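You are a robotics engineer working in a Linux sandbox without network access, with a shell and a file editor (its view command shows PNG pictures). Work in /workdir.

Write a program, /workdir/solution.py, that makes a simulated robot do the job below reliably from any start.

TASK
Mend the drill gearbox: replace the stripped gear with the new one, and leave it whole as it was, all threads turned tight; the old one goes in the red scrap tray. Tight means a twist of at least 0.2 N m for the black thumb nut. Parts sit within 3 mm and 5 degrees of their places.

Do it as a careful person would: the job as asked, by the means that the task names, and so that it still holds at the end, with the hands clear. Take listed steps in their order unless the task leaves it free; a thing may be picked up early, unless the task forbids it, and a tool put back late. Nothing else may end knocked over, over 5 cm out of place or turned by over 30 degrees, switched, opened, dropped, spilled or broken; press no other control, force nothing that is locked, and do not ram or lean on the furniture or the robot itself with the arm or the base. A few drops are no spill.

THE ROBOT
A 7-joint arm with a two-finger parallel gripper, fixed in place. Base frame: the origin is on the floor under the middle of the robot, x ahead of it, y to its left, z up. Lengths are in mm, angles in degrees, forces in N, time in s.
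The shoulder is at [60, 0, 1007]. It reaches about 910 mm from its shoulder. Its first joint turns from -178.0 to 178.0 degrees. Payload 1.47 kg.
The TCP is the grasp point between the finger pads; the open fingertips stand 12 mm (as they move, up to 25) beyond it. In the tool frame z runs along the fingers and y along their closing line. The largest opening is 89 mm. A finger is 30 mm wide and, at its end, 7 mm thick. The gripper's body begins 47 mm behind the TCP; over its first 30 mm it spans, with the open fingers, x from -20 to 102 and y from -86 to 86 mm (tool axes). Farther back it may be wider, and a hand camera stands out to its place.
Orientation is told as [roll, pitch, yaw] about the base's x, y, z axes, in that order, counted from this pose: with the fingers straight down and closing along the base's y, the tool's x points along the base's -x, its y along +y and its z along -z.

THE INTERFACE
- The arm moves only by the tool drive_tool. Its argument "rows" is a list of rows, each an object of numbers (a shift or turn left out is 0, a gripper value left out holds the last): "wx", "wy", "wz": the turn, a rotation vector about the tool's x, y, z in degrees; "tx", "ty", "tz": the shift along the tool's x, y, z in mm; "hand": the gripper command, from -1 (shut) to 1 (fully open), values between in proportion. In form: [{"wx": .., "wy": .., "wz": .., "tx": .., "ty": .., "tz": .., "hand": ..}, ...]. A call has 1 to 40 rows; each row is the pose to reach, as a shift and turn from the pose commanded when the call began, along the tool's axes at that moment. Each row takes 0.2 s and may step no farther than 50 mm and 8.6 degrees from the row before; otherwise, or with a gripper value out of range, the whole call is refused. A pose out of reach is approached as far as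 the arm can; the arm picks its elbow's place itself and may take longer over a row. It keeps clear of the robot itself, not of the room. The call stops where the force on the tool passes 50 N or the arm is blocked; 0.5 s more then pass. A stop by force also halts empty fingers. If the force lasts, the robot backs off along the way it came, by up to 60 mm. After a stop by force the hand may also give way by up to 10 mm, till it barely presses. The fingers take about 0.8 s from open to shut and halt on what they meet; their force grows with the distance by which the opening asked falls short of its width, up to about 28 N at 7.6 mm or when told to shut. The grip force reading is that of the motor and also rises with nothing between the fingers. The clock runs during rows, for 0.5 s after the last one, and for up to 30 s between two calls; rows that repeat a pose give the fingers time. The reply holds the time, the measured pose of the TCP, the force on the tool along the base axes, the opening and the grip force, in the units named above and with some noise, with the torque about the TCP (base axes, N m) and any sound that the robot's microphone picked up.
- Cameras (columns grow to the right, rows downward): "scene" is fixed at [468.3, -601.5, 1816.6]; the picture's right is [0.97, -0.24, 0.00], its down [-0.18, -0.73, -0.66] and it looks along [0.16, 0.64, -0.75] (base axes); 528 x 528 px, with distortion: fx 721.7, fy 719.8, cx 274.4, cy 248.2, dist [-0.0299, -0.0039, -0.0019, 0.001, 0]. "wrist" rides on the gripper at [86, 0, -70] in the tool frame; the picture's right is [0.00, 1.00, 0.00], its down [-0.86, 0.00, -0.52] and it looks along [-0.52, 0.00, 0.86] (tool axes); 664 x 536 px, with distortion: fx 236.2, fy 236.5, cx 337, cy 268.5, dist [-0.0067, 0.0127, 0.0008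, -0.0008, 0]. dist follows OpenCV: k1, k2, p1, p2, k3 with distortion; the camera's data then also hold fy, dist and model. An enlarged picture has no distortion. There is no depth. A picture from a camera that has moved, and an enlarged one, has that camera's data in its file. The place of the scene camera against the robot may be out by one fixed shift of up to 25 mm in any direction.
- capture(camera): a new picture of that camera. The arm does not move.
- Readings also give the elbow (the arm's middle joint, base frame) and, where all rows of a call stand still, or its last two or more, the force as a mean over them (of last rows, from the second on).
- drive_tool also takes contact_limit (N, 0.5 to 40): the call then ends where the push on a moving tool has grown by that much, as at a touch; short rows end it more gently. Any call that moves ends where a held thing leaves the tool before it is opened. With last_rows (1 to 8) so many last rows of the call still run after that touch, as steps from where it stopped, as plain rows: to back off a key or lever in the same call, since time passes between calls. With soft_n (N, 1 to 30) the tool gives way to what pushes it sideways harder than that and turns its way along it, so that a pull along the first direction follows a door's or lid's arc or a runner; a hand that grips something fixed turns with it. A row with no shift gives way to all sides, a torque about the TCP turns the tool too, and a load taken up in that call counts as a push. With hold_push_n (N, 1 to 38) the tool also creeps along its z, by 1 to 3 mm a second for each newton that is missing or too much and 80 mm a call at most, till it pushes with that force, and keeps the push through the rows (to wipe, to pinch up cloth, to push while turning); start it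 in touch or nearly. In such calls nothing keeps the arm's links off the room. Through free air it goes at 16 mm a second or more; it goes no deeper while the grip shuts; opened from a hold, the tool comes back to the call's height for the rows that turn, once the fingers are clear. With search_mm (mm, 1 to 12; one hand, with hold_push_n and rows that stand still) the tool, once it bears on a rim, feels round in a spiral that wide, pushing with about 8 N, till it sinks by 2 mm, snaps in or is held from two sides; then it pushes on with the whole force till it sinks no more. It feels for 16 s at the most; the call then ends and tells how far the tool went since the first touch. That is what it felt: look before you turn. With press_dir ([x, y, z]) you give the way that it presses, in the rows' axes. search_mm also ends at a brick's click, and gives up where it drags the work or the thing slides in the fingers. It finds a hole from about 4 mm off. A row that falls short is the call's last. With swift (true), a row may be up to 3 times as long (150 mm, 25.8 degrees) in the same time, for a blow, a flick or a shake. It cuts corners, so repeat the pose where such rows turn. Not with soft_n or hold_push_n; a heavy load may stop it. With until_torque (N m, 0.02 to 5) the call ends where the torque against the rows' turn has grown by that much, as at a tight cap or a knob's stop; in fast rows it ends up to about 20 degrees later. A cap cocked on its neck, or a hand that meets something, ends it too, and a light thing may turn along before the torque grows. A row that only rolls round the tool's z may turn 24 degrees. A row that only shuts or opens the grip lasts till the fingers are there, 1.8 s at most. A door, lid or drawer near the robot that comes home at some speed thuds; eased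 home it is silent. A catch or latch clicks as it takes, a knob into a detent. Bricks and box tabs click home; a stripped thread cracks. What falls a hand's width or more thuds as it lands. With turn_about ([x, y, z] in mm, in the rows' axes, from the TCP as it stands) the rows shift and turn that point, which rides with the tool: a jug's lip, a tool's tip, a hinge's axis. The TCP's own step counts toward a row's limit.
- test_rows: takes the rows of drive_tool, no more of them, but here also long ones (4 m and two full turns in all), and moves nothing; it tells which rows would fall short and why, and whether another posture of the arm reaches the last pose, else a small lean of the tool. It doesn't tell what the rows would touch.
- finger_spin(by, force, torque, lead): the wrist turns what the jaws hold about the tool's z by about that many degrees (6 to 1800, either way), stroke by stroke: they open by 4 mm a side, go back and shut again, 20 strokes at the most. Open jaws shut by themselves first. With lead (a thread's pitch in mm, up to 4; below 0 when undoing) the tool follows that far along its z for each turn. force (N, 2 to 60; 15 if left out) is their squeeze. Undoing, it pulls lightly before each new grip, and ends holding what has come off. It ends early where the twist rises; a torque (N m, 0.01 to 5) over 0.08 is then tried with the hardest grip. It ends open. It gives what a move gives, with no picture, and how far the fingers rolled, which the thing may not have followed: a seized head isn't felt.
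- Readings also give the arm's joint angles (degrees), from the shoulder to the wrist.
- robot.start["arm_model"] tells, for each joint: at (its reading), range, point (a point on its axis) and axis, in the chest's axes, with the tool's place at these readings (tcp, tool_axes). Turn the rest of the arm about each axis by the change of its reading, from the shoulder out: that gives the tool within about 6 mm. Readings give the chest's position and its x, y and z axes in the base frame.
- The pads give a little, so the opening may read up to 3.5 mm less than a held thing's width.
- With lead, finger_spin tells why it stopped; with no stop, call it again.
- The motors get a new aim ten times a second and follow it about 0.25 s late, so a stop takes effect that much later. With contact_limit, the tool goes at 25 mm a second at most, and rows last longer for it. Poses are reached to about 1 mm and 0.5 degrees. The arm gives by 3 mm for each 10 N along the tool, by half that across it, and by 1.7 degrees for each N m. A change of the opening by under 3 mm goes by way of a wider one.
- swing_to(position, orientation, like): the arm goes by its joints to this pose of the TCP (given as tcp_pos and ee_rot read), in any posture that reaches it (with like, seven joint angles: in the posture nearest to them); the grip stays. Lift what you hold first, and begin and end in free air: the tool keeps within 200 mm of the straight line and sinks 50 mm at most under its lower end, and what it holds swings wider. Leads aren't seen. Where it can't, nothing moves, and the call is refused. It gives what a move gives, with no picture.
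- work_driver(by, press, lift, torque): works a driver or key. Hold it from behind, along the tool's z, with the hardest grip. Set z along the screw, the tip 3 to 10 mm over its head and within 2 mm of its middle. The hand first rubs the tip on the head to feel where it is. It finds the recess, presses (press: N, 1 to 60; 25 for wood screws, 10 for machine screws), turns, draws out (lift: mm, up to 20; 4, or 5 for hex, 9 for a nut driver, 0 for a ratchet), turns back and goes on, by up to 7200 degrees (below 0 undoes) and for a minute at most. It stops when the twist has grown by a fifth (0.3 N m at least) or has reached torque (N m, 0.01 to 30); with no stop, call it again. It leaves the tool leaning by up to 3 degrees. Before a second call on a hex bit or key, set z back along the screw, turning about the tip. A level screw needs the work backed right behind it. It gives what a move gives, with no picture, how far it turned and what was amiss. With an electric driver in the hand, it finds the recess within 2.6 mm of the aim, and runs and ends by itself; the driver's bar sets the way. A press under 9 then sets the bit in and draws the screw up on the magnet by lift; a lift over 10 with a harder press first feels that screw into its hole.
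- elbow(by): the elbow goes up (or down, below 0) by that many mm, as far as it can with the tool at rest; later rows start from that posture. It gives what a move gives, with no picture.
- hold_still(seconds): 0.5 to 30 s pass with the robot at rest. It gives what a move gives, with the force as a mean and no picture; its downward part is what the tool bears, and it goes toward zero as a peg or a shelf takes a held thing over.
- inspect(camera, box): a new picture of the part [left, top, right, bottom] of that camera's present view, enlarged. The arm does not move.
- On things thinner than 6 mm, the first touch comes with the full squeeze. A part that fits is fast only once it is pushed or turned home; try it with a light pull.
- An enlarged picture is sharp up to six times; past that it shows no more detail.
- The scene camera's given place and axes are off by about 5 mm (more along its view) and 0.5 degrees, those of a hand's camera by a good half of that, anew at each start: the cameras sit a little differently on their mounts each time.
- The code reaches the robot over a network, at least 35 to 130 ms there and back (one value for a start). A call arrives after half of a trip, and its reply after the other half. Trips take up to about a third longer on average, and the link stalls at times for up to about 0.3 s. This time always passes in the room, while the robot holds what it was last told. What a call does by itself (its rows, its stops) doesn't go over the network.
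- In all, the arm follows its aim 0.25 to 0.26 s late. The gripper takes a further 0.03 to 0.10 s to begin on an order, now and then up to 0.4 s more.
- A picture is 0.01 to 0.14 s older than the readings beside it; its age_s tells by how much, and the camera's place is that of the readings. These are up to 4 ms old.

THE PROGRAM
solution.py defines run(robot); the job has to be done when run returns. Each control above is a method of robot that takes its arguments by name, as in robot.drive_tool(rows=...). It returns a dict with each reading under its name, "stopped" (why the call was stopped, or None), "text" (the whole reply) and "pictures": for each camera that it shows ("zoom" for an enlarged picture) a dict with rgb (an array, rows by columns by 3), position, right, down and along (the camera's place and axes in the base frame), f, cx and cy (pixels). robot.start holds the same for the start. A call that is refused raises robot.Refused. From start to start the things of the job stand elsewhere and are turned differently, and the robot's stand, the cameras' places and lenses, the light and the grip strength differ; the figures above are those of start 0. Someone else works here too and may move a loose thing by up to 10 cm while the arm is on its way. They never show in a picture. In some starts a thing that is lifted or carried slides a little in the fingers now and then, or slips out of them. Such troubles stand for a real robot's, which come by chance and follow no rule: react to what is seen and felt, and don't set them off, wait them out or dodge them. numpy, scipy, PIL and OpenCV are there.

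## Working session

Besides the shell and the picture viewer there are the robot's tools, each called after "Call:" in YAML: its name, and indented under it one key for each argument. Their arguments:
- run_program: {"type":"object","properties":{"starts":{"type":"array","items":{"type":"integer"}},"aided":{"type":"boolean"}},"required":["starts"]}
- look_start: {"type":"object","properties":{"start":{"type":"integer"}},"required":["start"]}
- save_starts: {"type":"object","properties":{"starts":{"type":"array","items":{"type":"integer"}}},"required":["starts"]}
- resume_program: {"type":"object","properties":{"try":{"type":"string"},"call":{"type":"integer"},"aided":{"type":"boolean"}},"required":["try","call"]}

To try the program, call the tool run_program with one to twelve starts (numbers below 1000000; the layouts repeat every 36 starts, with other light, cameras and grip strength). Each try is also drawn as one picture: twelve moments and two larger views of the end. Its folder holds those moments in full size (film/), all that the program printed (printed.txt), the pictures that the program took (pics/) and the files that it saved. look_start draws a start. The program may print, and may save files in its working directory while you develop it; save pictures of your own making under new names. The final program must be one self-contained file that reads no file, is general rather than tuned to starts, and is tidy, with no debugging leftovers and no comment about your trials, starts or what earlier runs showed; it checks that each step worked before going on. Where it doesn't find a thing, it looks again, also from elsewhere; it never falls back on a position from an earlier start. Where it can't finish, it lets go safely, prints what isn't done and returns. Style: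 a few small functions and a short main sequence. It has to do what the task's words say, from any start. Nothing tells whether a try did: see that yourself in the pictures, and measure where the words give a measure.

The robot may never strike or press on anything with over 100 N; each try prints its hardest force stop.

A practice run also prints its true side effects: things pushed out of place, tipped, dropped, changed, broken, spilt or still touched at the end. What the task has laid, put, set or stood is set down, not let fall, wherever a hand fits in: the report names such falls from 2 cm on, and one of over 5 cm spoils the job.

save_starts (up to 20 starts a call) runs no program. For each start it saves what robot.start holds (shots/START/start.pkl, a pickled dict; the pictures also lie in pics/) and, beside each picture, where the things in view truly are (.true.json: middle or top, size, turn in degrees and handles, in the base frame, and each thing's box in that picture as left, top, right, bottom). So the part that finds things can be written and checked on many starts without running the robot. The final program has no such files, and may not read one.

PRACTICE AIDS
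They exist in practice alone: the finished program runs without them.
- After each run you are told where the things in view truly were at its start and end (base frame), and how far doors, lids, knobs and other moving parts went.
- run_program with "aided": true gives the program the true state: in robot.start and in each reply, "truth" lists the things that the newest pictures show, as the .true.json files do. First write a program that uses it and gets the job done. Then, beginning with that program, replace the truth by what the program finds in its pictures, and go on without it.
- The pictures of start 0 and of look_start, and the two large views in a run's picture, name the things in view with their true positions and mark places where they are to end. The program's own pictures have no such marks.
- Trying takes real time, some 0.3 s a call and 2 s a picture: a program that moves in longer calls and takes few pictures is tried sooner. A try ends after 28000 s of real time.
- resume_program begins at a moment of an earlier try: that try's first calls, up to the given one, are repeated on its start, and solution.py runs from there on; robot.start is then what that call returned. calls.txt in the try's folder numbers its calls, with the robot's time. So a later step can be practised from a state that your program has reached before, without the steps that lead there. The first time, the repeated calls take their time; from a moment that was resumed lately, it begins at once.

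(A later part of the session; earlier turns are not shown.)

```bash
cd /workdir && cat build.sh && wc -l src/*.py && cat src/a_view.py src/b_arm.py
```

```text
#!/bin/bash
cd /workdir; cat src/*.py "$@" > solution.py; python3 -c "import ast;ast.parse(open('/workdir/solution.py').read())"
  136 src/a_view.py
  165 src/b_arm.py
   65 src/c_part.py
  110 src/c_pose.py
  244 src/d_bench.py
  415 src/e_job.py
 1135 total
from contextlib import suppress
from dataclasses import dataclass
from functools import cached_property
from itertools import product

import cv2
import numpy as np
from scipy.optimize import least_squares, minimize
from scipy.spatial.transform import Rotation

BENCH = 740.0
STUD = 61.0
NUT_TOP = 142.5
COVER_TOP = 145.8


def unit(degrees):
    return np.array([np.cos(np.radians(degrees)), np.sin(np.radians(degrees))])


def bearing(vector):
    return np.degrees(np.arctan2(vector[1], vector[0]))


def wrap(degrees, period=360.0):
    return (degrees + period / 2) % period - period / 2


def turn_by(vector):
    return Rotation.from_rotvec(vector, degrees=True).as_matrix()


def grid(half, step):
    """Offsets (x, y) of a square grid round its middle."""
    ticks = np.arange(-round(half / step), round(half / step) + 1) * step
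    return np.stack(np.meshgrid(ticks, ticks, indexing='ij'), -1)


def disc(radius, step):
    return np.hypot(*grid(radius, step).T) < radius + step / 3


def spread(image, kernel):
    return cv2.filter2D(np.float32(image), -1, np.float32(kernel), borderType=cv2.BORDER_CONSTANT)


def share(image, region):
    """The share of the region that the image covers, for the region laid on every cell."""
    return spread(image, region / region.sum())


def peak(score):
    return np.unravel_index(np.argmax(score), score.shape)


class View:
    """A picture with its camera; mount is the camera's shift and turn from its given place."""

    def __init__(self, picture, mount=np.zeros(6)):
        self.picture = picture
        self.rgb = np.float32(picture['rgb'])
        axes = np.column_stack([picture['right'], picture['down'], picture['along']])
        self.position = picture['position'] + axes @ mount[:3]
        self.axes = axes @ turn_by(mount[3:])

    def pixels(self, points):
        picture = self.picture
        x, y, z = np.moveaxis((points - self.position) @ self.axes, -1, 0)
        x, y = x / np.maximum(z, 1), y / np.maximum(z, 1)
        k1, k2, p1, p2, k3 = picture.get('dist', np.zeros(5))
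        r2 = np.minimum(x * x + y * y, 4)
        gain = 1 + r2 * (k1 + r2 * (k2 + r2 * k3))
        u = x * gain + 2 * p1 * x * y + p2 * (r2 + 2 * x * x)
        v = y * gain + 2 * p2 * x * y + p1 * (r2 + 2 * y * y)
        return np.stack([picture['cx'] + picture['f'] * u, picture['cy'] + picture.get('fy', picture['f']) * v], -1)

    def flat(self, image, places, z):
        """The image as it falls on the places (x, y) of a level plane."""
        points = np.concatenate([places, np.full(places.shape[:-1], z)[..., None]], -1)
        return cv2.remap(np.float32(image), np.float32(self.pixels(points)), None, cv2.INTER_LINEAR)

    @cached_property
    def colours(self):
        """Masks of the colours that matter, with the green mat as the standard of light."""
        rgb = cv2.GaussianBlur(self.rgb, (0, 0), 0.6) + 2
        greenish = rgb[..., 1] > 1.1 * np.maximum(rgb[..., 0], rgb[..., 2])
        standard = np.median(rgb[greenish], 0) if greenish.mean() > 0.01 else np.full(3, 120.0)
        r, g, b = np.moveaxis(rgb / standard * [0.78, 1, 0.78], -1, 0)
        mat = (g > 1.13 * r) & (g > 1.13 * b) & (g < 1.7 * r) & (g > 0.2)
        plain = ~mat & (np.maximum(r, b) < 1.25 * np.minimum(r, b)) & (g < 1.25 * r) & (r < 1.25 * g)
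        warm = ~mat & (r > 0.95 * g) & (r < 1.9 * g) & (g > 1.2 * b)
        return dict(mat=mat, dark=plain & (g < 1.1), pale=plain & (g > 0.7), red=(r > 1.5 * g) & (b > 0.7 * g),
                    warm=warm, brass=warm & ((b < 0.45 * g) | (r < 1.25 * g)), dull=~mat & ~warm & (g < 1.3))


def ring_map(view, places, z, radii):
    """For each place of a square grid, the share of these level circles round it that shows as an edge."""
    step = places[1, 0, 0] - places[0, 0, 0]
    image = cv2.GaussianBlur(view.flat(np.sqrt(view.rgb + 4), places, z), (0, 0), 1.2)
    gx, gy = np.gradient(image, axis=(0, 1))
    edges = ((gx + 1j * gy) ** 2).sum(-1) / ((gx * gx + gy * gy).sum(-1) + 0.01)
    around = grid(max(radii) + 4 * step, step) @ [1, 1j]
    rings = [np.exp(-0.5 * ((abs(around) - radius) / step) ** 2) for radius in radii]
    kernel = sum(ring / ring.sum() for ring in rings) * np.exp(2j * np.angle(around)) / len(radii)
    return spread(edges.real, kernel.real) + spread(edges.imag, kernel.imag)


def find_rings(view, guess, radii, reach):
    """The middle of level, concentric circles within reach of the guess, and how well they show (0 to 1)."""
    offsets = grid(max(radii) + reach + 1, 0.2)
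    score = ring_map(view, guess[:2] + offsets, guess[2], radii)
    i, j = peak(np.where(np.abs(offsets).max(-1) <= reach, score, -1))
    weights = np.maximum(score[i - 3:i + 4, j - 3:j + 4] - 0.85 * abs(score[i, j]), 0)[..., None] + 1e-9
    middle = (offsets[i - 3:i + 4, j - 3:j + 4] * weights).sum((0, 1)) / weights.sum()
    return guess + np.r_[middle, 0], score[i, j]


def spot_gearbox(view, near, half, step):
    """The best match for two dark nuts beside a grey cover over a wooden base: score, place, long axis."""
    places, masks = near + grid(half, step), view.colours
    rims = ring_map(view, near + grid(half, step / 3), BENCH + NUT_TOP, [12.5])
    dull = view.flat(masks['dull'], places, BENCH + NUT_TOP)
    nuts = cv2.dilate(rims, np.ones((5, 5)))[::3, ::3].clip(0) * share(dull, disc(9, step))
    grey = view.flat(masks['pale'], places, BENCH + 128)
    wood, mat = view.flat(masks['warm'], places, BENCH + 10), view.flat(masks['mat'], places, BENCH)
    offsets, best = grid(130, step), (0, near, 0)
    for axis in np.arange(0, 180, step):
        along, across = offsets @ unit(axis), np.abs(offsets @ unit(axis + 90))
        base = (np.abs(along) < 95) & (across < 40)
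        score = (np.minimum(*(share(nuts, np.hypot(along - side, across) < step) for side in (STUD, -STUD)))
                 * share(grey, np.hypot(np.maximum(np.abs(along) - 12, 0), across) < 34)
                 * np.minimum(share(wood, base) / 0.25, 1)
                 * np.minimum(share(mat, (np.abs(along) < 125) & (across < 100) & ~base) / 0.25, 1))
        if score.max() > best[0]:
            best = score.max(), places[peak(score)], axis
    return best


SHOULDER = np.array([60.0, 0.0, 1007.0])
UP = np.array([0.0, 0.0, 1.0])
HALF_TURN = np.diag([-1.0, 1.0, -1.0])
CAMERA = dict(position=[86, 0, -70], right=[0, 1, 0], down=[-0.856, 0, -0.517], along=[-0.517, 0, 0.856])


class Stuck(Exception):
    """The job can't go on."""


class Dropped(Exception):
    """The held part is no longer between the fingers."""


def azimuth(place):
    return bearing((place[..., :2] - SHOULDER[:2]).T)


def tool_axes(heading, tilt=(0, 0)):
    """The axes of the upright tool with its camera toward the heading, tilted by a level rotation vector."""
    return turn_by([*tilt, 0]) @ turn_by([0, 0, heading]) @ np.diag([1.0, -1.0, -1.0])


def pitched(heading, pitch):
    """The tool's axes with the camera's side raised by the pitch."""
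    return tool_axes(heading, pitch * unit(heading - 90))


def in_reach(position, axes):
    offset = position - SHOULDER
    along, across = offset @ axes[:, 2], np.linalg.norm(np.cross(offset, axes[:, 2]), axis=-1)
    return np.abs(np.hypot(along - 246.7, across - 76) - 457) < 187


def comfortable(position, axes):
    """Whether the arm, elbow up, reaches the pose with its wrist neither straight nor near the end of its roll."""
    forearm = position - SHOULDER
    for _ in range(4):
        side = forearm @ axes * [1, 1, 0]
        wrist = position - SHOULDER - (76 * side / np.linalg.norm(side, axis=-1, keepdims=True) + 246.7 * UP) @ axes.T
        span = np.linalg.norm(wrist, axis=-1)
        slope = np.arcsin(wrist[..., 2] / span) - np.arccos((span / 702 + 49 / span).clip(0, 1)) - 0.22
        forearm = np.stack([*(np.cos(slope) * unit(bearing(wrist.T))), np.sin(slope)], -1)
    forearm = (forearm @ axes).T
    return in_reach(position, axes) & (forearm[2] < 0.985) & (np.abs(bearing(forearm)) < 142)


def pose_at(position, heading, pitch):
    """Position, heading and tilt, with the tool leaning toward the robot as far as the reach needs it."""
    tilts = pitch * unit(heading - 90) + np.outer(range(45), unit(azimuth(position) - 90))
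    return np.r_[position, heading, tilts[np.argmax([in_reach(position, tool_axes(heading, tilt)) for tilt in tilts])]]


def hand(opening):
    return float(np.clip(2 * opening / 89 - 1, -1, 1))


class Arm:
    """Moves in base coordinates. It keeps the commanded pose beside the measured position and axes."""

    def __init__(self, robot):
        self.robot, self.mount, self.pitch, self.adrift = robot, np.zeros(6), 0, True
        self.settle()
        self.accept()

    @property
    def aim(self):
        return self.pose[:3]

    @property
    def heading(self):
        return self.pose[3]

    def read(self, reply):
        self.position, self.width, self.joints = np.array(reply['tcp_pos']), reply['width'], reply['joint angles']
        self.axes = Rotation.from_euler('xyz', reply['ee_rot'], degrees=True).as_matrix() @ HALF_TURN
        self.adrift |= 'out of reach' in reply['text']
        return reply['stopped']

    def settle(self):
        self.read(self.robot.hold_still(seconds=0.5))

    def measured_pose(self):
        tilt = np.cross(-UP, self.axes[:, 2])
        tilt *= np.degrees(np.arccos(-self.axes[2, 2].clip(-1, 1))) / (np.linalg.norm(tilt) + 1e-9)
        by_joint = azimuth(self.position) - self.joints[6]
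        return np.r_[self.position, by_joint + wrap(bearing(turn_by(-tilt) @ self.axes[:, 0]) - by_joint), tilt[:2]]

    def accept(self):
        """Take the measured pose for the commanded one, which holds only roughly till the next swing."""
        self.pose, self.adrift = self.measured_pose(), True

    def swing(self, pose, joints):
        orientation = Rotation.from_matrix(tool_axes(pose[3], pose[4:]) @ HALF_TURN).as_euler('xyz', degrees=True)
        self.read(self.robot.swing_to(position=pose[:3].tolist(), orientation=orientation.tolist(), like=joints))
        self.pose, self.adrift = pose, False

    def face(self, place):
        """Swing to a high pose toward the place, elbow up and wrist in the middle of its range."""
        self.move(np.r_[self.aim[:2], max(self.aim[2], BENCH + 285)], pitch=0)
        heading = float(azimuth(place))
        self.swing(np.r_[SHOULDER[:2] + 450 * unit(heading), BENCH + 350, heading, 0, 0], [heading, 0, 0, 90, 0, 90, 0])

    def rows(self, poses):
        axes = tool_axes(self.heading, self.pose[4:])
        turns = Rotation.from_matrix([axes.T @ tool_axes(pose[3], pose[4:]) for pose in poses]).as_rotvec(degrees=True)
        return [dict(zip(('tx', 'ty', 'tz', 'wx', 'wy', 'wz'), row)) for row in np.c_[(poses[:, :3] - self.aim) @ axes, turns].tolist()]

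    def move(self, position, heading=None, pitch=None, step=40, **options):
        """Go in a straight line. Returns why it stopped, or None."""
        self.pitch = self.pitch if pitch is None else pitch
        start, end = self.pose, pose_at(position, self.heading if heading is None else heading, self.pitch)
        way = end - start
        count = int(max(np.linalg.norm(way[:3]) / step, np.linalg.norm(way[3:] * [1, 1.5, 1.5]) / 7.5)) + 1
        for leg in np.array_split(np.linspace(start, end, count + 1)[1:], -(-count // 22)):
            stopped = self.read(self.robot.drive_tool(rows=self.rows(leg), **options))
            if not stopped:
                self.pose = leg[-1]
            elif "row's line" in stopped:
                self.pose = start + way * ((self.position - start[:3]) @ way[:3] / (way[:3] @ way[:3] + 1e-9))
                return stopped
            else:
                self.accept()
                if 'left the tool' in stopped:
                    raise Dropped
                return stopped

    def feel(self):
        """Push down lightly and feel round till the held part sinks. False if it doesn't."""
        stopped = self.read(self.robot.drive_tool(rows=[dict(tz=0)] * 3, hold_push_n=8, search_mm=3))
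        self.accept()
        return bool(stopped)

    def roll(self, heading, rise=0.0, opening=None, **options):
        """Set the fingers if asked, then roll quickly about the tool's axis to the heading."""
        turn, rows = heading - self.heading, [] if opening is None else [dict(hand=hand(opening))]
        for part in np.linspace(0, 1, int(abs(turn) / 24.01) + 2)[1:]:
            rows.append(dict(wz=float(-turn * part), tz=float(-rise * part)))
        stopped = self.read(self.robot.drive_tool(rows=rows, **options))
        part = np.clip((self.measured_pose()[3] - self.heading) / (turn + 1e-9), 0, 1) if stopped else 1
        self.pose = self.pose + np.r_[0, 0, rise, turn, 0, 0] * part
        self.adrift |= bool(stopped)
        return stopped

    def fingers(self, opening):
        self.read(self.robot.drive_tool(rows=[dict(hand=hand(opening))]))

    def look(self, point=None, radius=None):
        """A picture from the hand at rest; enlarged to the given radius round a point, if there is one."""
        self.settle()
        camera = {key: self.axes @ value for key, value in CAMERA.items()}
        camera['position'] += self.position
        if point is None:
            picture = self.robot.capture(camera='wrist')['pictures']['wrist']
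        else:
            lens = self.robot.start['pictures']['wrist']
            size = np.array(lens['rgb'].shape[1::-1])
            half = lens['f'] * radius / ((point - camera['position']) @ camera['along'])
            half = size * np.clip(half / size[1], 1 / 12, 1 / 2)
            middle = np.clip(View(dict(lens, **camera), self.mount).pixels(point), half, size - half)
            box = [int(edge) for edge in np.r_[middle - half, middle + half]]
            picture = self.robot.inspect(camera='wrist', box=box)['pictures']['zoom']
        return View(dict(picture, position=camera['position']), self.mount)
```

```bash
cd /workdir && cat src/c_part.py src/c_pose.py
```

```text
def stadium(radius, stretch, step):
    """Evenly spaced points round a level circle that is stretched along x, back to the first one."""
    ring = unit(np.arange(1, 362, 2))
    ring = radius * ring + [[stretch], [0]] * np.sign(ring)
    run = np.r_[0, np.cumsum(np.hypot(*np.diff(ring)))]
    stops = np.linspace(0, run[-1], max(int(run[-1] / step), 8) + 1)
    return np.column_stack([np.interp(stops, run, ring[0]), np.interp(stops, run, ring[1]), 0 * stops])


@dataclass(eq=False)
class Part:
    """Sizes in mm. A part's place is the middle of its top face."""
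    name: str
    colour: str
    rings: tuple            # radii of the circles on the top face
    drums: tuple            # its body: radius, stretch, and depth of the top and of the foot of each piece
    width: float            # between the fingers
    opening: float          # of the fingers on their way to it
    grip: float             # height of the TCP over the top face
    entry: float            # height over its seat at which it meets the shaft or stud
    match: float            # the score that its model reaches in a clear view
    seat: np.ndarray = None
    place: np.ndarray = None
    axes: np.ndarray = None
    held: tuple = None      # its place and axes in the tool's frame

    def __post_init__(self):
        self.height = max(foot for *_, foot in self.drums)
        self.radius = max(radius + stretch for radius, stretch, *_ in self.drums)
        self.round = not any(stretch for _, stretch, *_ in self.drums)

    def lies(self, place, axes):
        """Note a pose that was seen; of the two that look the same, the one nearer to the last."""
        if len(self.drums) == 1 and axes[2, 2] < 0:
            place, axes = place - axes[:, 2] * self.height, axes * [1, -1, -1]
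        if self.round:
            axes = turn_by([0, 0, bearing(axes[:, 2])]) @ turn_by([0, np.degrees(np.arccos(axes[2, 2].clip(-1, 1))), 0])
        self.place, self.axes = place, axes if axes[:, 1] @ self.axes[:, 1] > 0 else axes * [-1, -1, 1]

    def faces(self, place, axes):
        """For each drum, points on its top and foot."""
        return [place + np.vstack([stadium(radius * scale, stretch, 8) - depth * UP for depth in depths for scale in (1, 0.6, 0.2)]) @ axes.T
                for radius, stretch, *depths in self.drums]


def thumb_nut():
    return Part('thumb nut', 'dark', (3.25, 12.5), ((12.7, 0, 0, 9.5), (6.7, 0, 9.5, 15)), 25.5, 36, 11.5, 14, 0.6)


def gear(name, colour):
    return Part(name, colour, (4.25, 9), ((9, 0, 0, 18), (25, 0, 18, 28)), 17.7, 30, 9.5, 45, 0.65)


def double_gear():
    return Part('double gear', 'dark', (3.25, 8), ((8, 0, 0, 18), (19.3, 0, 18, 26), (9, 0, 26, 38)), 15.5, 28, 9.5, 46, 0.55)


def nylon_bush():
    return Part('bush', 'pale', (4.3, 9.6), ((9.5, 0, 0, 13),), 18.9, 30, 13.5, 17, 0.85)


def gearbox_cover():
    return Part('cover', 'pale', (4, 7), ((11, 0, 0, 18), (35, 15, 18, 56), (11, 62, 18.5, 24)), 70, 89, -20, 36, 0.37)


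class Matcher:
    """Compares a part's edges and colour with one view, at a scale of so many mm to a pixel."""

    def __init__(self, part, view, place, step):
        self.part, self.view, self.step = part, view, step
        self.scale = min((place - view.position) @ view.axes[:, 2] / view.picture['f'] / step, 1)
        shrink = dict(dsize=None, fx=self.scale, fy=self.scale, interpolation=cv2.INTER_AREA)
        mat = view.colours['mat']
        shadowless = np.where(mat[..., None], (view.rgb[mat].sum(0) + 1) / (mat.sum() + 1), view.rgb)
        gy, gx = np.gradient(cv2.GaussianBlur(cv2.resize(np.sqrt(shadowless + 4), **shrink), (0, 0), 1), axis=(0, 1))
        edges = ((gx + 1j * gy) ** 2).sum(-1) / ((gx * gx + gy * gy).sum(-1) + 0.1)
        colour = cv2.resize(np.float32(view.colours[part.colour]), **shrink)
        self.features = np.float32(np.dstack([edges.real, edges.imag, colour - 1, np.ones_like(colour)]))
        loops = [stadium(radius, stretch, 2 * step) - depth * UP for radius, stretch, *depths in part.drums for depth in depths]
        loops += [stadium(part.rings[0], 0, 2 * step) - depth * UP for depth in (0, part.height)]
        self.rims = np.vstack([np.stack([loop[:-1], loop[1:]], 1) for loop in loops])
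        self.core = np.vstack([stadium(0.75 * radius, stretch, 5 * step) - (top + foot) / 2 * UP for radius, stretch, top, foot in part.drums])

    def pixels(self, points):
        return (self.view.pixels(points) + 0.5) * self.scale - 0.5

    def visible_edges(self, eye):
        """Short pieces of the rims and flanks that an eye at this place in the part's frame sees."""
        pieces = [self.rims]
        for (radius, stretch, top, foot), side in product(self.part.drums, (90, -90)):
            out = unit(bearing(eye) + side)
            line = np.r_[radius * out + [stretch * np.sign(out[0]), 0], 0] - np.outer(np.linspace(top, foot, 5), UP)
            pieces.append(np.stack([line[:-1], line[1:]], 1))
        pieces = np.vstack(pieces)
        toward = eye / np.linalg.norm(eye) * self.part.radius
        x, y, z = (pieces.mean(1) + np.geomspace(0.06, 2, 10)[:, None, None] * toward).T
        hidden = [(np.hypot(np.maximum(np.abs(x) - stretch, 0), y) < radius - 0.4) & (top < -z) & (-z < foot)
                  for radius, stretch, top, foot in self.part.drums]
        return pieces[~np.any(hidden, (0, 2))]

    def marks(self, place, axes):
        """The pixels that tell of the part in that pose, and the weights of the features there."""
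        ends = self.pixels(place + self.visible_edges((self.view.position - place) @ axes) @ axes.T)
        run = (ends[:, 1] - ends[:, 0]) @ [1, 1j] * self.step / (10 * self.part.radius)
        edges = -run * run / (abs(run) + 1e-9)
        weights = np.vstack([np.c_[edges.real, edges.imag, 0 * abs(run), -0.2 * abs(run)], np.full((len(self.core), 4), [0, 0, 0.3 / len(self.core), 0])])
        return np.vstack([ends.mean(1), self.pixels(place + self.core @ axes.T)]), weights

    def score(self, place, axes):
        pixels, weights = self.marks(place, axes)
        return (cv2.remap(self.features, np.float32(pixels[None]), None, cv2.INTER_LINEAR)[0] * weights).sum()

    def score_map(self, place, axes):
        """The score for the part shifted so that its place falls on each pixel."""
        pixels, weights = self.marks(place, axes)
        offsets = np.rint(pixels - self.pixels(place)).astype(int)
        half = np.abs(offsets).max()
        kernel = np.zeros((2 * half + 1, 2 * half + 1, 4))
        np.add.at(kernel, (offsets[:, 1] + half, offsets[:, 0] + half), weights)
        return sum(spread(self.features[..., k], kernel[..., k]) for k in range(3)) + weights[:, 3].sum()


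def attitudes(part):
    """Ways in which the part can be turned, about 13 degrees apart; the cover only with its top up."""
    for tilt in np.arange(0, 181 if part.round else 40, 12):
        for heading in np.linspace(0, 360, int(28 * np.sin(np.radians(tilt))) + 1, endpoint=False):
            for spin in (0,) if part.round else range(0, 180, 12):
                yield turn_by([0, 0, heading]) @ turn_by([0, tilt, 0]) @ turn_by([0, 0, spin])


def agreed(scores):
    """The mean of the views' scores without the worst, as something may stand in its way."""
    return (np.sum(scores, 0) - np.min(scores, 0)) / (len(scores) - 1)


def rough_poses(part, views, guess, possible):
    """The few best, distinct poses on a grid round the guess: middle and axes."""
    step = part.radius / 13
    matchers = [Matcher(part, view, guess, step) for view in views]
    ticks = np.linspace(-1, 1, 41) * (18 + part.radius / 2)
    shifts = np.stack(np.meshgrid(ticks, ticks, ticks[::2]), -1).reshape(len(ticks), -1, 3)
    barred = ~possible(guess + shifts)
    moves, poses, chosen = [m.pixels(guess + shifts) - m.pixels(guess) for m in matchers], [], []
    for axes in attitudes(part):
        place = guess + axes[:, 2] * part.height / 2
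        score = agreed([cv2.remap(m.score_map(place, axes), np.float32(m.pixels(place) + move), None, cv2.INTER_LINEAR)
                        for m, move in zip(matchers, moves)]) - barred
        poses.append((score.max(), guess + shifts[peak(score)], axes))
    for _, middle, axes in sorted(poses, key=lambda pose: -pose[0]):
        if len(chosen) < 6 and all(axes[:, 2] @ other[:, 2] < 0.93 for _, other in chosen):
            chosen.append((middle, axes))
    return chosen


def refine(part, views, middle, axes):
    """The pose nearby that fits the views best: score, place, axes."""
    def posed(change):
        turned = turn_by(change[3:] * 4) @ axes
        return middle + change[:3] * part.radius / 13 + turned[:, 2] * part.height / 2, turned

    change = np.zeros(6)
    for step in (part.radius / 13, part.radius / 24):
        matchers = [Matcher(part, view, middle, step) for view in views]
        fit = minimize(lambda change: -agreed([m.score(*posed(change)) for m in matchers]), change, method='Nelder-Mead',
                       options=dict(initial_simplex=change + np.eye(7, 6) - 0.2, maxfev=150, xatol=0.1, fatol=0.002))
        change = fit.x
    return -fit.fun, *posed(change)


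def locate(part, views, guess, possible):
    """The poses near the guess that fit the views and put the part's middle where it can be: score, place, axes."""
    poses = [refine(part, views, *pose) for pose in rough_poses(part, views, guess, possible)]
    return [(score, place, axes) for score, place, axes in poses if possible(place - axes[:, 2] * part.height / 2)]
```

```bash
cd /workdir && cat src/d_bench.py dev/slip.py dev/dbg.py
```

```text
TRAVEL = 210.0
CELL = 3.0
PITCHES = np.arange(-30, 46, 5)
TURNS = np.arange(-135, 136, 15)
MARGINS = np.array([0, 3, 6, 9, 12, 18, 24, 36])


def outlines(mask):
    return cv2.findContours(mask, cv2.RETR_EXTERNAL, cv2.CHAIN_APPROX_SIMPLE)[0]


def slab(x0, x1, y0, y1, z, step=12):
    """Points on a level rectangle and on its mirror image across y = 0."""
    x, y = np.meshgrid(np.linspace(x0, x1, int((x1 - x0) / step) + 2), np.linspace(y0, y1, int((y1 - y0) / step) + 2))
    return np.vstack([np.column_stack([x.ravel(), side * y.ravel(), np.full(x.size, z)]) for side in (1, -1)])


def fingertip(opening):
    """How far the fingers stand beyond the TCP."""
    return 24.5 - 12.5 * (opening / 89) ** 2


def hand_outline(width, opening):
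    """Points on the underside of the closing fingers, the gripper, its camera and the wrist, in the tool's axes."""
    gap = opening / 2
    fingers = [(gap + 7, fingertip(width)), (gap + 12, 8), (gap + 22, -14), (gap + 36, -32), (gap * 0.74 + 56, -45)]
    body = [(-38, 38, 54, -47), (-58, -38, 19, -83), (-58, -38, 19, -122), (76, 112, 22, -63), (76, 112, 22, -103)]
    return np.vstack([slab(-15, 15, width / 2, y, z, 7) for y, z in fingers] + [slab(x0, x1, 0, y, z) for x0, x1, y, z in body]
                     + [slab(-65, 65, 0, 65, z, 30) for z in range(-160, -330, -40)])


class Bench:
    """The gearbox's place, and a map round it. u points away from the robot, v along the gearbox to the left."""

    def __init__(self, middle, axis, z=BENCH):
        self.middle, self.z = middle, z
        self.out = azimuth(middle) + wrap(axis + 90 - azimuth(middle), 180)
        self.frame = np.array([unit(self.out), unit(self.out + 90)])
        self.uv = grid(450, CELL)
        self.cells = middle + self.uv @ self.frame
        self.parts, self.gearbox, self.free_at_first = [], self.bare_gearbox(), None

    def at(self, u, v, height):
        return np.r_[self.middle + np.array([u, v]) @ self.frame, self.z + height]

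    def index(self, points):
        cells = np.rint((points[..., :2] - self.middle) @ self.frame.T / CELL).astype(int) + len(self.uv) // 2
        return tuple(np.moveaxis(cells.clip(0, len(self.uv) - 1), -1, 0))

    def bare_gearbox(self):
        """The heights of its base, posts, housing, shafts and studs."""
        u, v = np.abs(self.uv).transpose(2, 0, 1)
        bowl = np.hypot(u, np.maximum(v - 15, 0))
        return np.max([12.0 * self.within(43, 98), 72 * self.within(30, 77), 78 * (bowl < 36), 90 * (np.abs(bowl - 33) < 3),
                       90 * (self.within(13, 74) & (bowl > 33)), 131 * (np.hypot(u, v - 17) < 6), 150 * (np.hypot(u, v - STUD) < 6)], 0)

    def near(self, place, radius):
        return np.linalg.norm(self.cells - place[:2], axis=-1) < radius

    def seen(self, views, colour, height, parts=()):
        """Where any of the views shows the colour, or one of the parts, at that height over the bench."""
        found = 0
        for view in views:
            mask = np.uint8(view.colours[colour])
            for part in parts:
                outline = cv2.convexHull(np.int32(view.pixels(np.vstack(part.faces(part.place, part.axes)))))
                cv2.polylines(cv2.fillConvexPoly(mask, outline, 1), [outline], True, 1, 5)
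            found |= view.flat(mask, self.cells, self.z + height) > 0.5
        return np.uint8(found)

    def chart(self, views):
        """Map the free mat, what stands on it, and the instruction sheet that leans back from its far edge."""
        parked = [part for part in self.placed() if part.place[2] < self.z + 70]
        clear = np.array([cv2.morphologyEx(self.seen(views, 'mat', height, parked if height else ()), cv2.MORPH_OPEN, np.ones((3, 3)))
                          for height in range(0, 110, 10)])
        u, v = self.uv[:, 0, 0], self.uv[0, :, 1]
        edge = np.column_stack([np.where(clear[0], u[:, None], 0).max(0), v])[np.abs(v) < 170]
        _, angle, foot = max(((np.abs(edge @ unit(angle) - foot) < 4).sum(), angle, foot)
                             for angle in range(-30, 31) for foot in edge @ unit(angle))
        self.sheet = 2 * (self.uv @ unit(angle) - foot + 5)
        rim = cv2.convexHull(max(outlines(clear[0]), key=cv2.contourArea))
        inside = cv2.erode(cv2.fillConvexPoly(np.zeros_like(clear[0]), rim, 1), np.ones((5, 5))) & (self.sheet < 0)
        self.standing = np.where(inside, 10 * np.cumprod(1 - clear, 0).sum(0), 45.0)
        self.views, self.mat, self.tray = views, self.standing == 0, self.find_tray(views)
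        self.loose = ~self.mat & (self.seen(views, 'red', 4) == 0)
        if self.free_at_first is None:
            self.free_at_first = ~self.loose
        self.standing[self.within(50, 105) | (self.sheet > -15)] = 0
        if self.tray is not None:
            self.standing[self.near(self.tray, 85) & (self.standing > 25)] = 25

    def within(self, half_u, half_v):
        return (np.abs(self.uv) < [half_u, half_v]).all(-1)

    def find_tray(self, views):
        red = cv2.morphologyEx(self.seen(views, 'red', 12), cv2.MORPH_CLOSE, np.ones((7, 7))) * (self.sheet < 0)
        for (j, i), sides, _ in map(cv2.minAreaRect, outlines(red)):
            if 85 < min(sides) * CELL and max(sides) * CELL < 150:
                return self.cells[round(i), round(j)]

    def stands(self, part):
        """Whether the part stands upright on the mat; if so, its pose is made exactly that."""
        if part.axes[2, 2] < 0.97 or abs(part.place[2] - self.z - part.height) > 3:
            return False
        part.place, part.axes = np.r_[part.place[:2], self.z + part.height], turn_by([0, 0, bearing(part.axes[:, 0])])
        return True

    def footprint(self, points):
        return cv2.fillConvexPoly(np.zeros(self.uv.shape[:2], np.uint8), cv2.convexHull(np.int32(np.column_stack(self.index(points)[::-1]))), 1)

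    def known(self, gripped=None, radius=np.inf):
        """How high the gearbox and its parts stand on each cell, but for the gripped part's drums up to that radius."""
        heights = self.gearbox
        for part in self.placed():
            for drum, points in zip(part.drums, part.faces(part.place, part.axes)):
                if part is not gripped or drum[0] > radius:
                    heights = np.maximum(heights, self.footprint(points) * (points[:, 2].max() - self.z))
        return heights

    def placed(self):
        return [part for part in self.parts if part.place is not None]

    def taken(self, margin):
        """The cells under the parts whose places are known."""
        cells = sum(self.footprint(np.vstack(part.faces(part.place, part.axes))) for part in self.placed()) + 0 * self.gearbox
        return cv2.dilate(cells, np.uint8(disc(margin, CELL))) > 0

    def roominess(self, gripped=None, radius=np.inf):
        """A function that tells by how many mm each set of points clears what stands on the bench, or -3."""
        heights = np.max([self.standing * ~self.taken(10), self.known(gripped, radius), self.sheet], 0)
        grown = np.float32(np.dstack([cv2.dilate(heights + margin / 3 * (heights > 0), np.uint8(disc(margin, CELL))) for margin in MARGINS]))
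        return lambda points: np.r_[-3, MARGINS][(points[..., 2:] - self.z > grown[self.index(points)]).all(-2).sum(-1)]

    def possibility(self, part):
        """A function that tells whether the part can have its middle at a point, neither sunk in nor afloat."""
        known = self.known()
        low = self.z + np.maximum(cv2.erode(known, np.ones((5, 5))) + 3, part.height / 2 - 4)
        high = self.z + cv2.dilate(known, np.uint8(disc(part.radius, CELL))) + np.hypot(part.radius, part.height / 2) + 8
        return lambda points: (low[self.index(points)] < points[..., 2]) & (points[..., 2] < high[self.index(points)])

    def likely_places(self, part):
        """Where to look for the part, likeliest first: things of its size and colour, and the top of the gearbox."""
        radii = np.hypot(*grid(part.radius + 15, CELL).T)
        core, ring = radii < min(0.6 * part.radius, 25), (radii > part.radius + 3) & (radii < part.radius + 15)
        loose = self.loose & ~self.within(43, 98) & (self.sheet < 0) & ~self.taken(3)
        if part.colour != 'brass':
            loose &= self.free_at_first
        colour = self.seen(self.views, part.colour, part.height / 3)
        score = share(loose, core) ** 2 * (0.2 + 0.8 * share(colour, core)) * share(~self.loose, ring)
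        top = self.known()[self.within(20, 30)].mean().clip(100, 125) + 10
        places = [(0.3 - np.linalg.norm(place - part.seat) / 2000, place)
                  for place in (self.at(0, v, top) for v in ((0, -50, 50) if part.round else (0,)))]
        while score.max() > 0.08 and len(places) < 8:
            places.append((score.max(), np.r_[self.cells[peak(score)], self.z + part.height / 2]))
            score[self.near(places[-1][1], part.radius + 20)] = 0
        return [place for _, place in sorted(places, key=lambda entry: -entry[0])]

    def best_pose(self, positions, headings, pitch, outline, costs=0, gripped=None):
        """Of the tool's positions and headings, the comfortable pair with the most room: room, position, heading."""
        room = self.roominess(gripped)
        rooms = np.array([room(positions[:, None] + outline @ pitched(heading, pitch).T) for heading in headings])
        turns = np.abs(np.subtract.outer(headings, azimuth(positions)))
        awkward = (turns > 142) | ~np.array([comfortable(positions, pitched(heading, pitch)) for heading in headings])
        k, n = peak(np.minimum(rooms, 24) + 0.01 * rooms - 60 * (rooms < 3) - costs - 0.002 * turns - (40 + 0.2 * turns) * awkward)
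        return -3 if awkward[k, n] else rooms[k, n], positions[n], headings[k]

    def free_spot(self, outline, pitch, near):
        """A pose in which the outline just touches the open mat: room, position, heading."""
        spots = self.cells[::4, ::4][self.mat[::4, ::4]]
        spots = spots[np.abs(np.linalg.norm(spots - SHOULDER[:2], axis=1) - 520) < 170]
        positions = np.insert(spots, 2, self.z + 0.1 - (outline @ pitched(0, pitch)[2]).min(), axis=1)
        return self.best_pose(positions, azimuth(self.middle) + TURNS, pitch, outline, 0.04 * np.linalg.norm(spots - near[:2], axis=1))


def best_pitch(part, held, hand):
    """The pitch in which the hand best sets the part down, and how far that is from upright and from touching."""
    ups = np.insert(unit(90 - PITCHES) * [[1], [-1]], 1, 0, axis=0)
    falls = (np.vstack(part.faces(*held)) @ ups).min(0) - (hand @ ups).min(0) + 1
    flaws = np.degrees(np.arccos((held[1][:, 2] @ ups).clip(-1, 1))) + falls.clip(0)
    return PITCHES[flaws.argmin()], flaws.min()


def holds(part):
    """Ways to close the fingers on the part as it lies: middle, width, heading, and how askew the fingers meet it."""
    axis = part.axes[:, 2]
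    for heading in azimuth(part.place) + wrap(bearing(part.axes[:, 1]) - azimuth(part.place) + np.arange(0, 360, 15)):
        x, y, z = np.r_[unit(heading + 90), 0] @ part.axes
        for radius, stretch, top, foot in part.drums if part.round else part.drums[1:2]:
            yield part.place - axis * (top + foot) / 2, 2 * radius, heading, abs(z) if part.round else 2 * np.hypot(x, z)
        if part.round:
            yield part.place - axis * part.height / 2, part.height, heading, 1.6 * np.hypot(x, y) + 0.1


def plan_grips(part, bench):
    """Grips with room for the hand that let it set the part upright: cost, position, heading, pitch, width."""
    rooms = {}
    for middle, width, heading, askew in holds(part):
        if askew > 0.75:
            continue
        if width not in rooms:
            rooms[width] = bench.roominess(part, np.inf if width == part.height else width / 2)
        hand = hand_outline(width, min(width + 16, 89))
        for pitch in PITCHES[::3]:
            axes = pitched(heading, pitch)
            if abs(heading - azimuth(middle)) > 142 or not comfortable(middle - 15 * axes[:, 2], axes):
                continue
            for x, depth in product((-12, 0, 12), (1, 5, 9, 15)):
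                position = middle - axes @ [x, 0, fingertip(width) - depth]
                room = rooms[width](position + hand @ axes.T)
                if room >= 0:
                    flaw = best_pitch(part, (axes.T @ (part.place - position), axes.T @ part.axes), hand)[1]
                    doubt = 40 * askew + 600 * askew ** 3 + 120 / (room + 3) + 30 / depth + 0.3 * abs(x) + 0.1 * abs(pitch)
                    yield flaw * (0.4 + flaw / 100) + doubt, position, heading, pitch, width


def gearbox_marks(middle, axis, z):
    """The ring on the cover and the two nuts: places and radii."""
    nuts = [(np.r_[middle + side * unit(axis), z + NUT_TOP], thumb_nut().rings) for side in (STUD, -STUD)]
    return [(np.r_[middle, z + COVER_TOP], gearbox_cover().rings)] + nuts


def calibrate(pictures, bench):
    """Fit the camera's mount and the gearbox's place to close pictures: the mount and the bench, or None."""
    fit = np.r_[np.zeros(6), bench.middle, bench.out + 90, bench.z]
    for reach in (12, 2):
        sightings = []
        for view in (View(picture, fit[:6]) for picture in pictures):
            for k, (place, rings) in enumerate(gearbox_marks(fit[6:8], *fit[8:])):
                found, score = find_rings(view, place, rings, reach)
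                if score > 0.5:
                    scale = (found - view.position) @ view.axes[:, 2] / view.picture['f']
                    sightings.append((view.picture, k, view.pixels(found), scale))
        if len(sightings) < 1.8 * len(pictures):
            return None

        def misses(fit):
            marks = gearbox_marks(fit[6:8], *fit[8:])
            return np.concatenate([(View(picture, fit[:6]).pixels(marks[k][0]) - pixel) * scale
                                   for picture, k, pixel, scale in sightings] + [fit[:3] * 0.01, fit[3:6] * 0.1])
        fit = least_squares(misses, fit, loss='soft_l1', f_scale=0.15).x
    if np.median(np.abs(misses(fit))) < 0.3:
        return fit[:6], Bench(fit[6:8], *fit[8:])


# ---- practice only: the fingers are opened at random while carrying ----
_job_init, _plain_grip, _plain_unscrew, _plain_lower = Job.__init__, Job.grip, Job.unscrew, Job.lower
class _Slipper:
    P = 0.25
    def __init__(s, robot):
        s._r = robot; s.start = robot.start; s.Refused = robot.Refused; s.due = None; s.clock = 0; s.width = 0; s.count = 0
        s.rng = np.random.default_rng(int(robot.start['pictures']['wrist']['rgb'].sum()) + 1)
    def arm(s, part):
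        s.due = None
        if s.count < 3 and s.rng.random() < s.P: s.due, s.name = s.clock + s.rng.uniform(0.8, 4.5), part.name
    def __getattr__(s, name):
        def call(**k):
            rows = k.get('rows')
            if s.clock > 1400: raise RuntimeError('time cap')
            if name == 'drive_tool' and any('hand' in row for row in rows): s.due = None
            if name == 'drive_tool' and s.due is not None and len(k) == 1 and s.clock + 0.2 * len(rows) > s.due:
                n = int(np.floor((s.due - s.clock - 0.4) / 0.2)); s.due = None; s.count += 1
                rows = rows[:max(n, 0)] + [dict(rows[min(i, len(rows) - 1)] if i >= 0 else {}, hand=hand(min(s.width + 12, 89))) for i in range(max(n, -3), max(n, -3) + 3)]
                s._r.drive_tool(rows=rows); s._r.hold_still(seconds=0.5)
                r = s._r.drive_tool(rows=[dict(hand=-1)]); _say('DROP', s.name, r['tcp_pos'], r['width'])
                r = dict(r, stopped='the held thing left the tool')
            else: r = getattr(s._r, name)(**k)
            if 'clock' in r: s.clock, s.width = r['clock'], r.get('width', s.width)
            return r
        return call
_once = set()
def __init__(self, robot): _job_init(self, _Slipper(robot))
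def grip(self, part, *a):
    r = _plain_grip(self, part, *a)
    if r and (part.name, id(part), part.seat is not None and np.linalg.norm(a[0] - part.seat) < 25) not in _once: _once.add((part.name, id(part), part.seat is not None and np.linalg.norm(a[0] - part.seat) < 25)); self.robot.arm(part)
    return r
def unscrew(self, nut): _plain_unscrew(self, nut); self.robot.arm(nut)
Job.__init__, Job.grip, Job.unscrew = __init__, grip, unscrew


# ---- practice only ----
import pickle as _pickle, functools as _ft, traceback as _tb
np.set_printoptions(precision=2, suppress=True, linewidth=250)
_LOG = open('log.txt', 'w'); _CALLS = []; _depth = [0]; _last = {}
def _say(*a): print('  ' * _depth[0] + ' '.join(str(x) for x in a), file=_LOG, flush=True)
def _fmt(x):
    if isinstance(x, Part): return x.name
    if isinstance(x, (float, np.floating)): return f'{x:.2f}'
    if isinstance(x, np.ndarray): return str(x) if x.size < 9 else f'<{x.shape}>'
    if isinstance(x, (tuple, list)): return '(' + ', '.join(_fmt(y) for y in x[:6]) + ')'
    if isinstance(x, (View, Job, Arm, Bench, dict)): return '.'
    return getattr(x, "__name__", str(x)[:60])
def _trace(f, name):
    @_ft.wraps(f)
    def g(*a, **k):
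        _say('>', name, _fmt(a), k or ''); _depth[0] += 1
        try:
            r = f(*a, **k)
        except Exception as e:
            _depth[0] -= 1; _say('!', name, repr(e)); raise
        _depth[0] -= 1
        if r is not None: _say('<', name, _fmt(r))
        return r
    return g
def _brief(f, name):
    @_ft.wraps(f)
    def g(*a, **k):
        r = f(*a, **k); _say('=', name, _fmt(a), '->', _fmt(r)); return r
    return g
for _n, _f in list(vars(Job).items()):
    if callable(_f) and _n not in ('__init__', 'along', 'side_heading', 'rise', 'check_grip', 'guesses', 'overviews', 'blobs', 'travel', 'views_round', 'reach_for', 'approach'): setattr(Job, _n, _trace(_f, _n))
_fr = find_rings; _frb = _brief(find_rings, 'rings'); _cal = calibrate
def calibrate(*a):
    global find_rings
    find_rings = _fr; r = _cal(*a); find_rings = _frb
    _say('= calibrate', r and (r[0], r[1].middle, r[1].out, r[1].z)); return r
_loc = locate
def locate(part, views, guess, possible):
    R = _loc(part, views, guess, possible); r = max(R + [(-1, guess, np.eye(3))], key=lambda x: x[0])
    _say('= locate', part.name, 'guess', guess, f'-> score {r[0]:.2f} middle', r[1] - r[2][:, 2] * part.height / 2, f'tilt {np.degrees(np.arccos(r[2][2, 2].clip(-1, 1))):.0f}'); return R
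Bench.likely_places = _brief(Bench.likely_places, 'likely'); _bp = best_pitch
find_rings = _frb; spot_gearbox = _brief(spot_gearbox, 'spot'); Bench.best_pose = _brief(Bench.best_pose, 'best_pose')
class _Proxy:
    def __init__(s, robot): s._r = robot; s.start = robot.start; s.Refused = robot.Refused
    def __getattr__(s, name):
        def call(**k):
            r = getattr(s._r, name)(**k); n = len(_CALLS) + 1
            _CALLS.append((name, k, {a: ({c: {x: y for x, y in p.items() if x != 'rgb'} for c, p in b.items()} if a == 'pictures' else b) for a, b in r.items()}))
            if name == 'hold_still': pass
            elif name == 'test_rows': _say(f'#{n} test', {a: b for a, b in r.items() if a != 'pictures'})
            elif 'tcp_pos' in r:
                _last.update(r); rows = k.get('rows', [])
                _say(f'#{n} {name[:5]}', len(rows), {a: b for a, b in k.items() if a not in ('rows', 'like')} or '', 't', r['clock'], 'p', r['tcp_pos'], 'r', r['ee_rot'], 'F', r['ft_force'], 'Tz', r['wrist_torque'][2], 'w', r['width'], 'q', [round(q) for q in r['joint angles'][2::4]],
                     (r['stopped'] or '')[:75], *[l[:140] for l in r['text'].split('\n') if l.startswith(('out of', 'sound', 'heard', 'strokes', 'fingers rolled')) or 'thud' in l or 'click' in l or 'crack' in l])
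            else:
                _say(f'#{n} {name}', [(t['name'][:12], t.get('centre'), t['yaw'], t.get('tilt')) for t in r.get('truth', []) if not t['name'].startswith(('dry', 'lamp', 'scrap', 'refl', 'gearbox leaf', 'blue', 'red'))])
            return r
        return call
_run = run
def run(robot):
    try: _run(_Proxy(robot))
    except Exception as e:
        _say(_tb.format_exc()); print('EXC', repr(e), 'call', len(_CALLS))
    _pickle.dump(_CALLS, open('calls.pkl', 'wb'))
```

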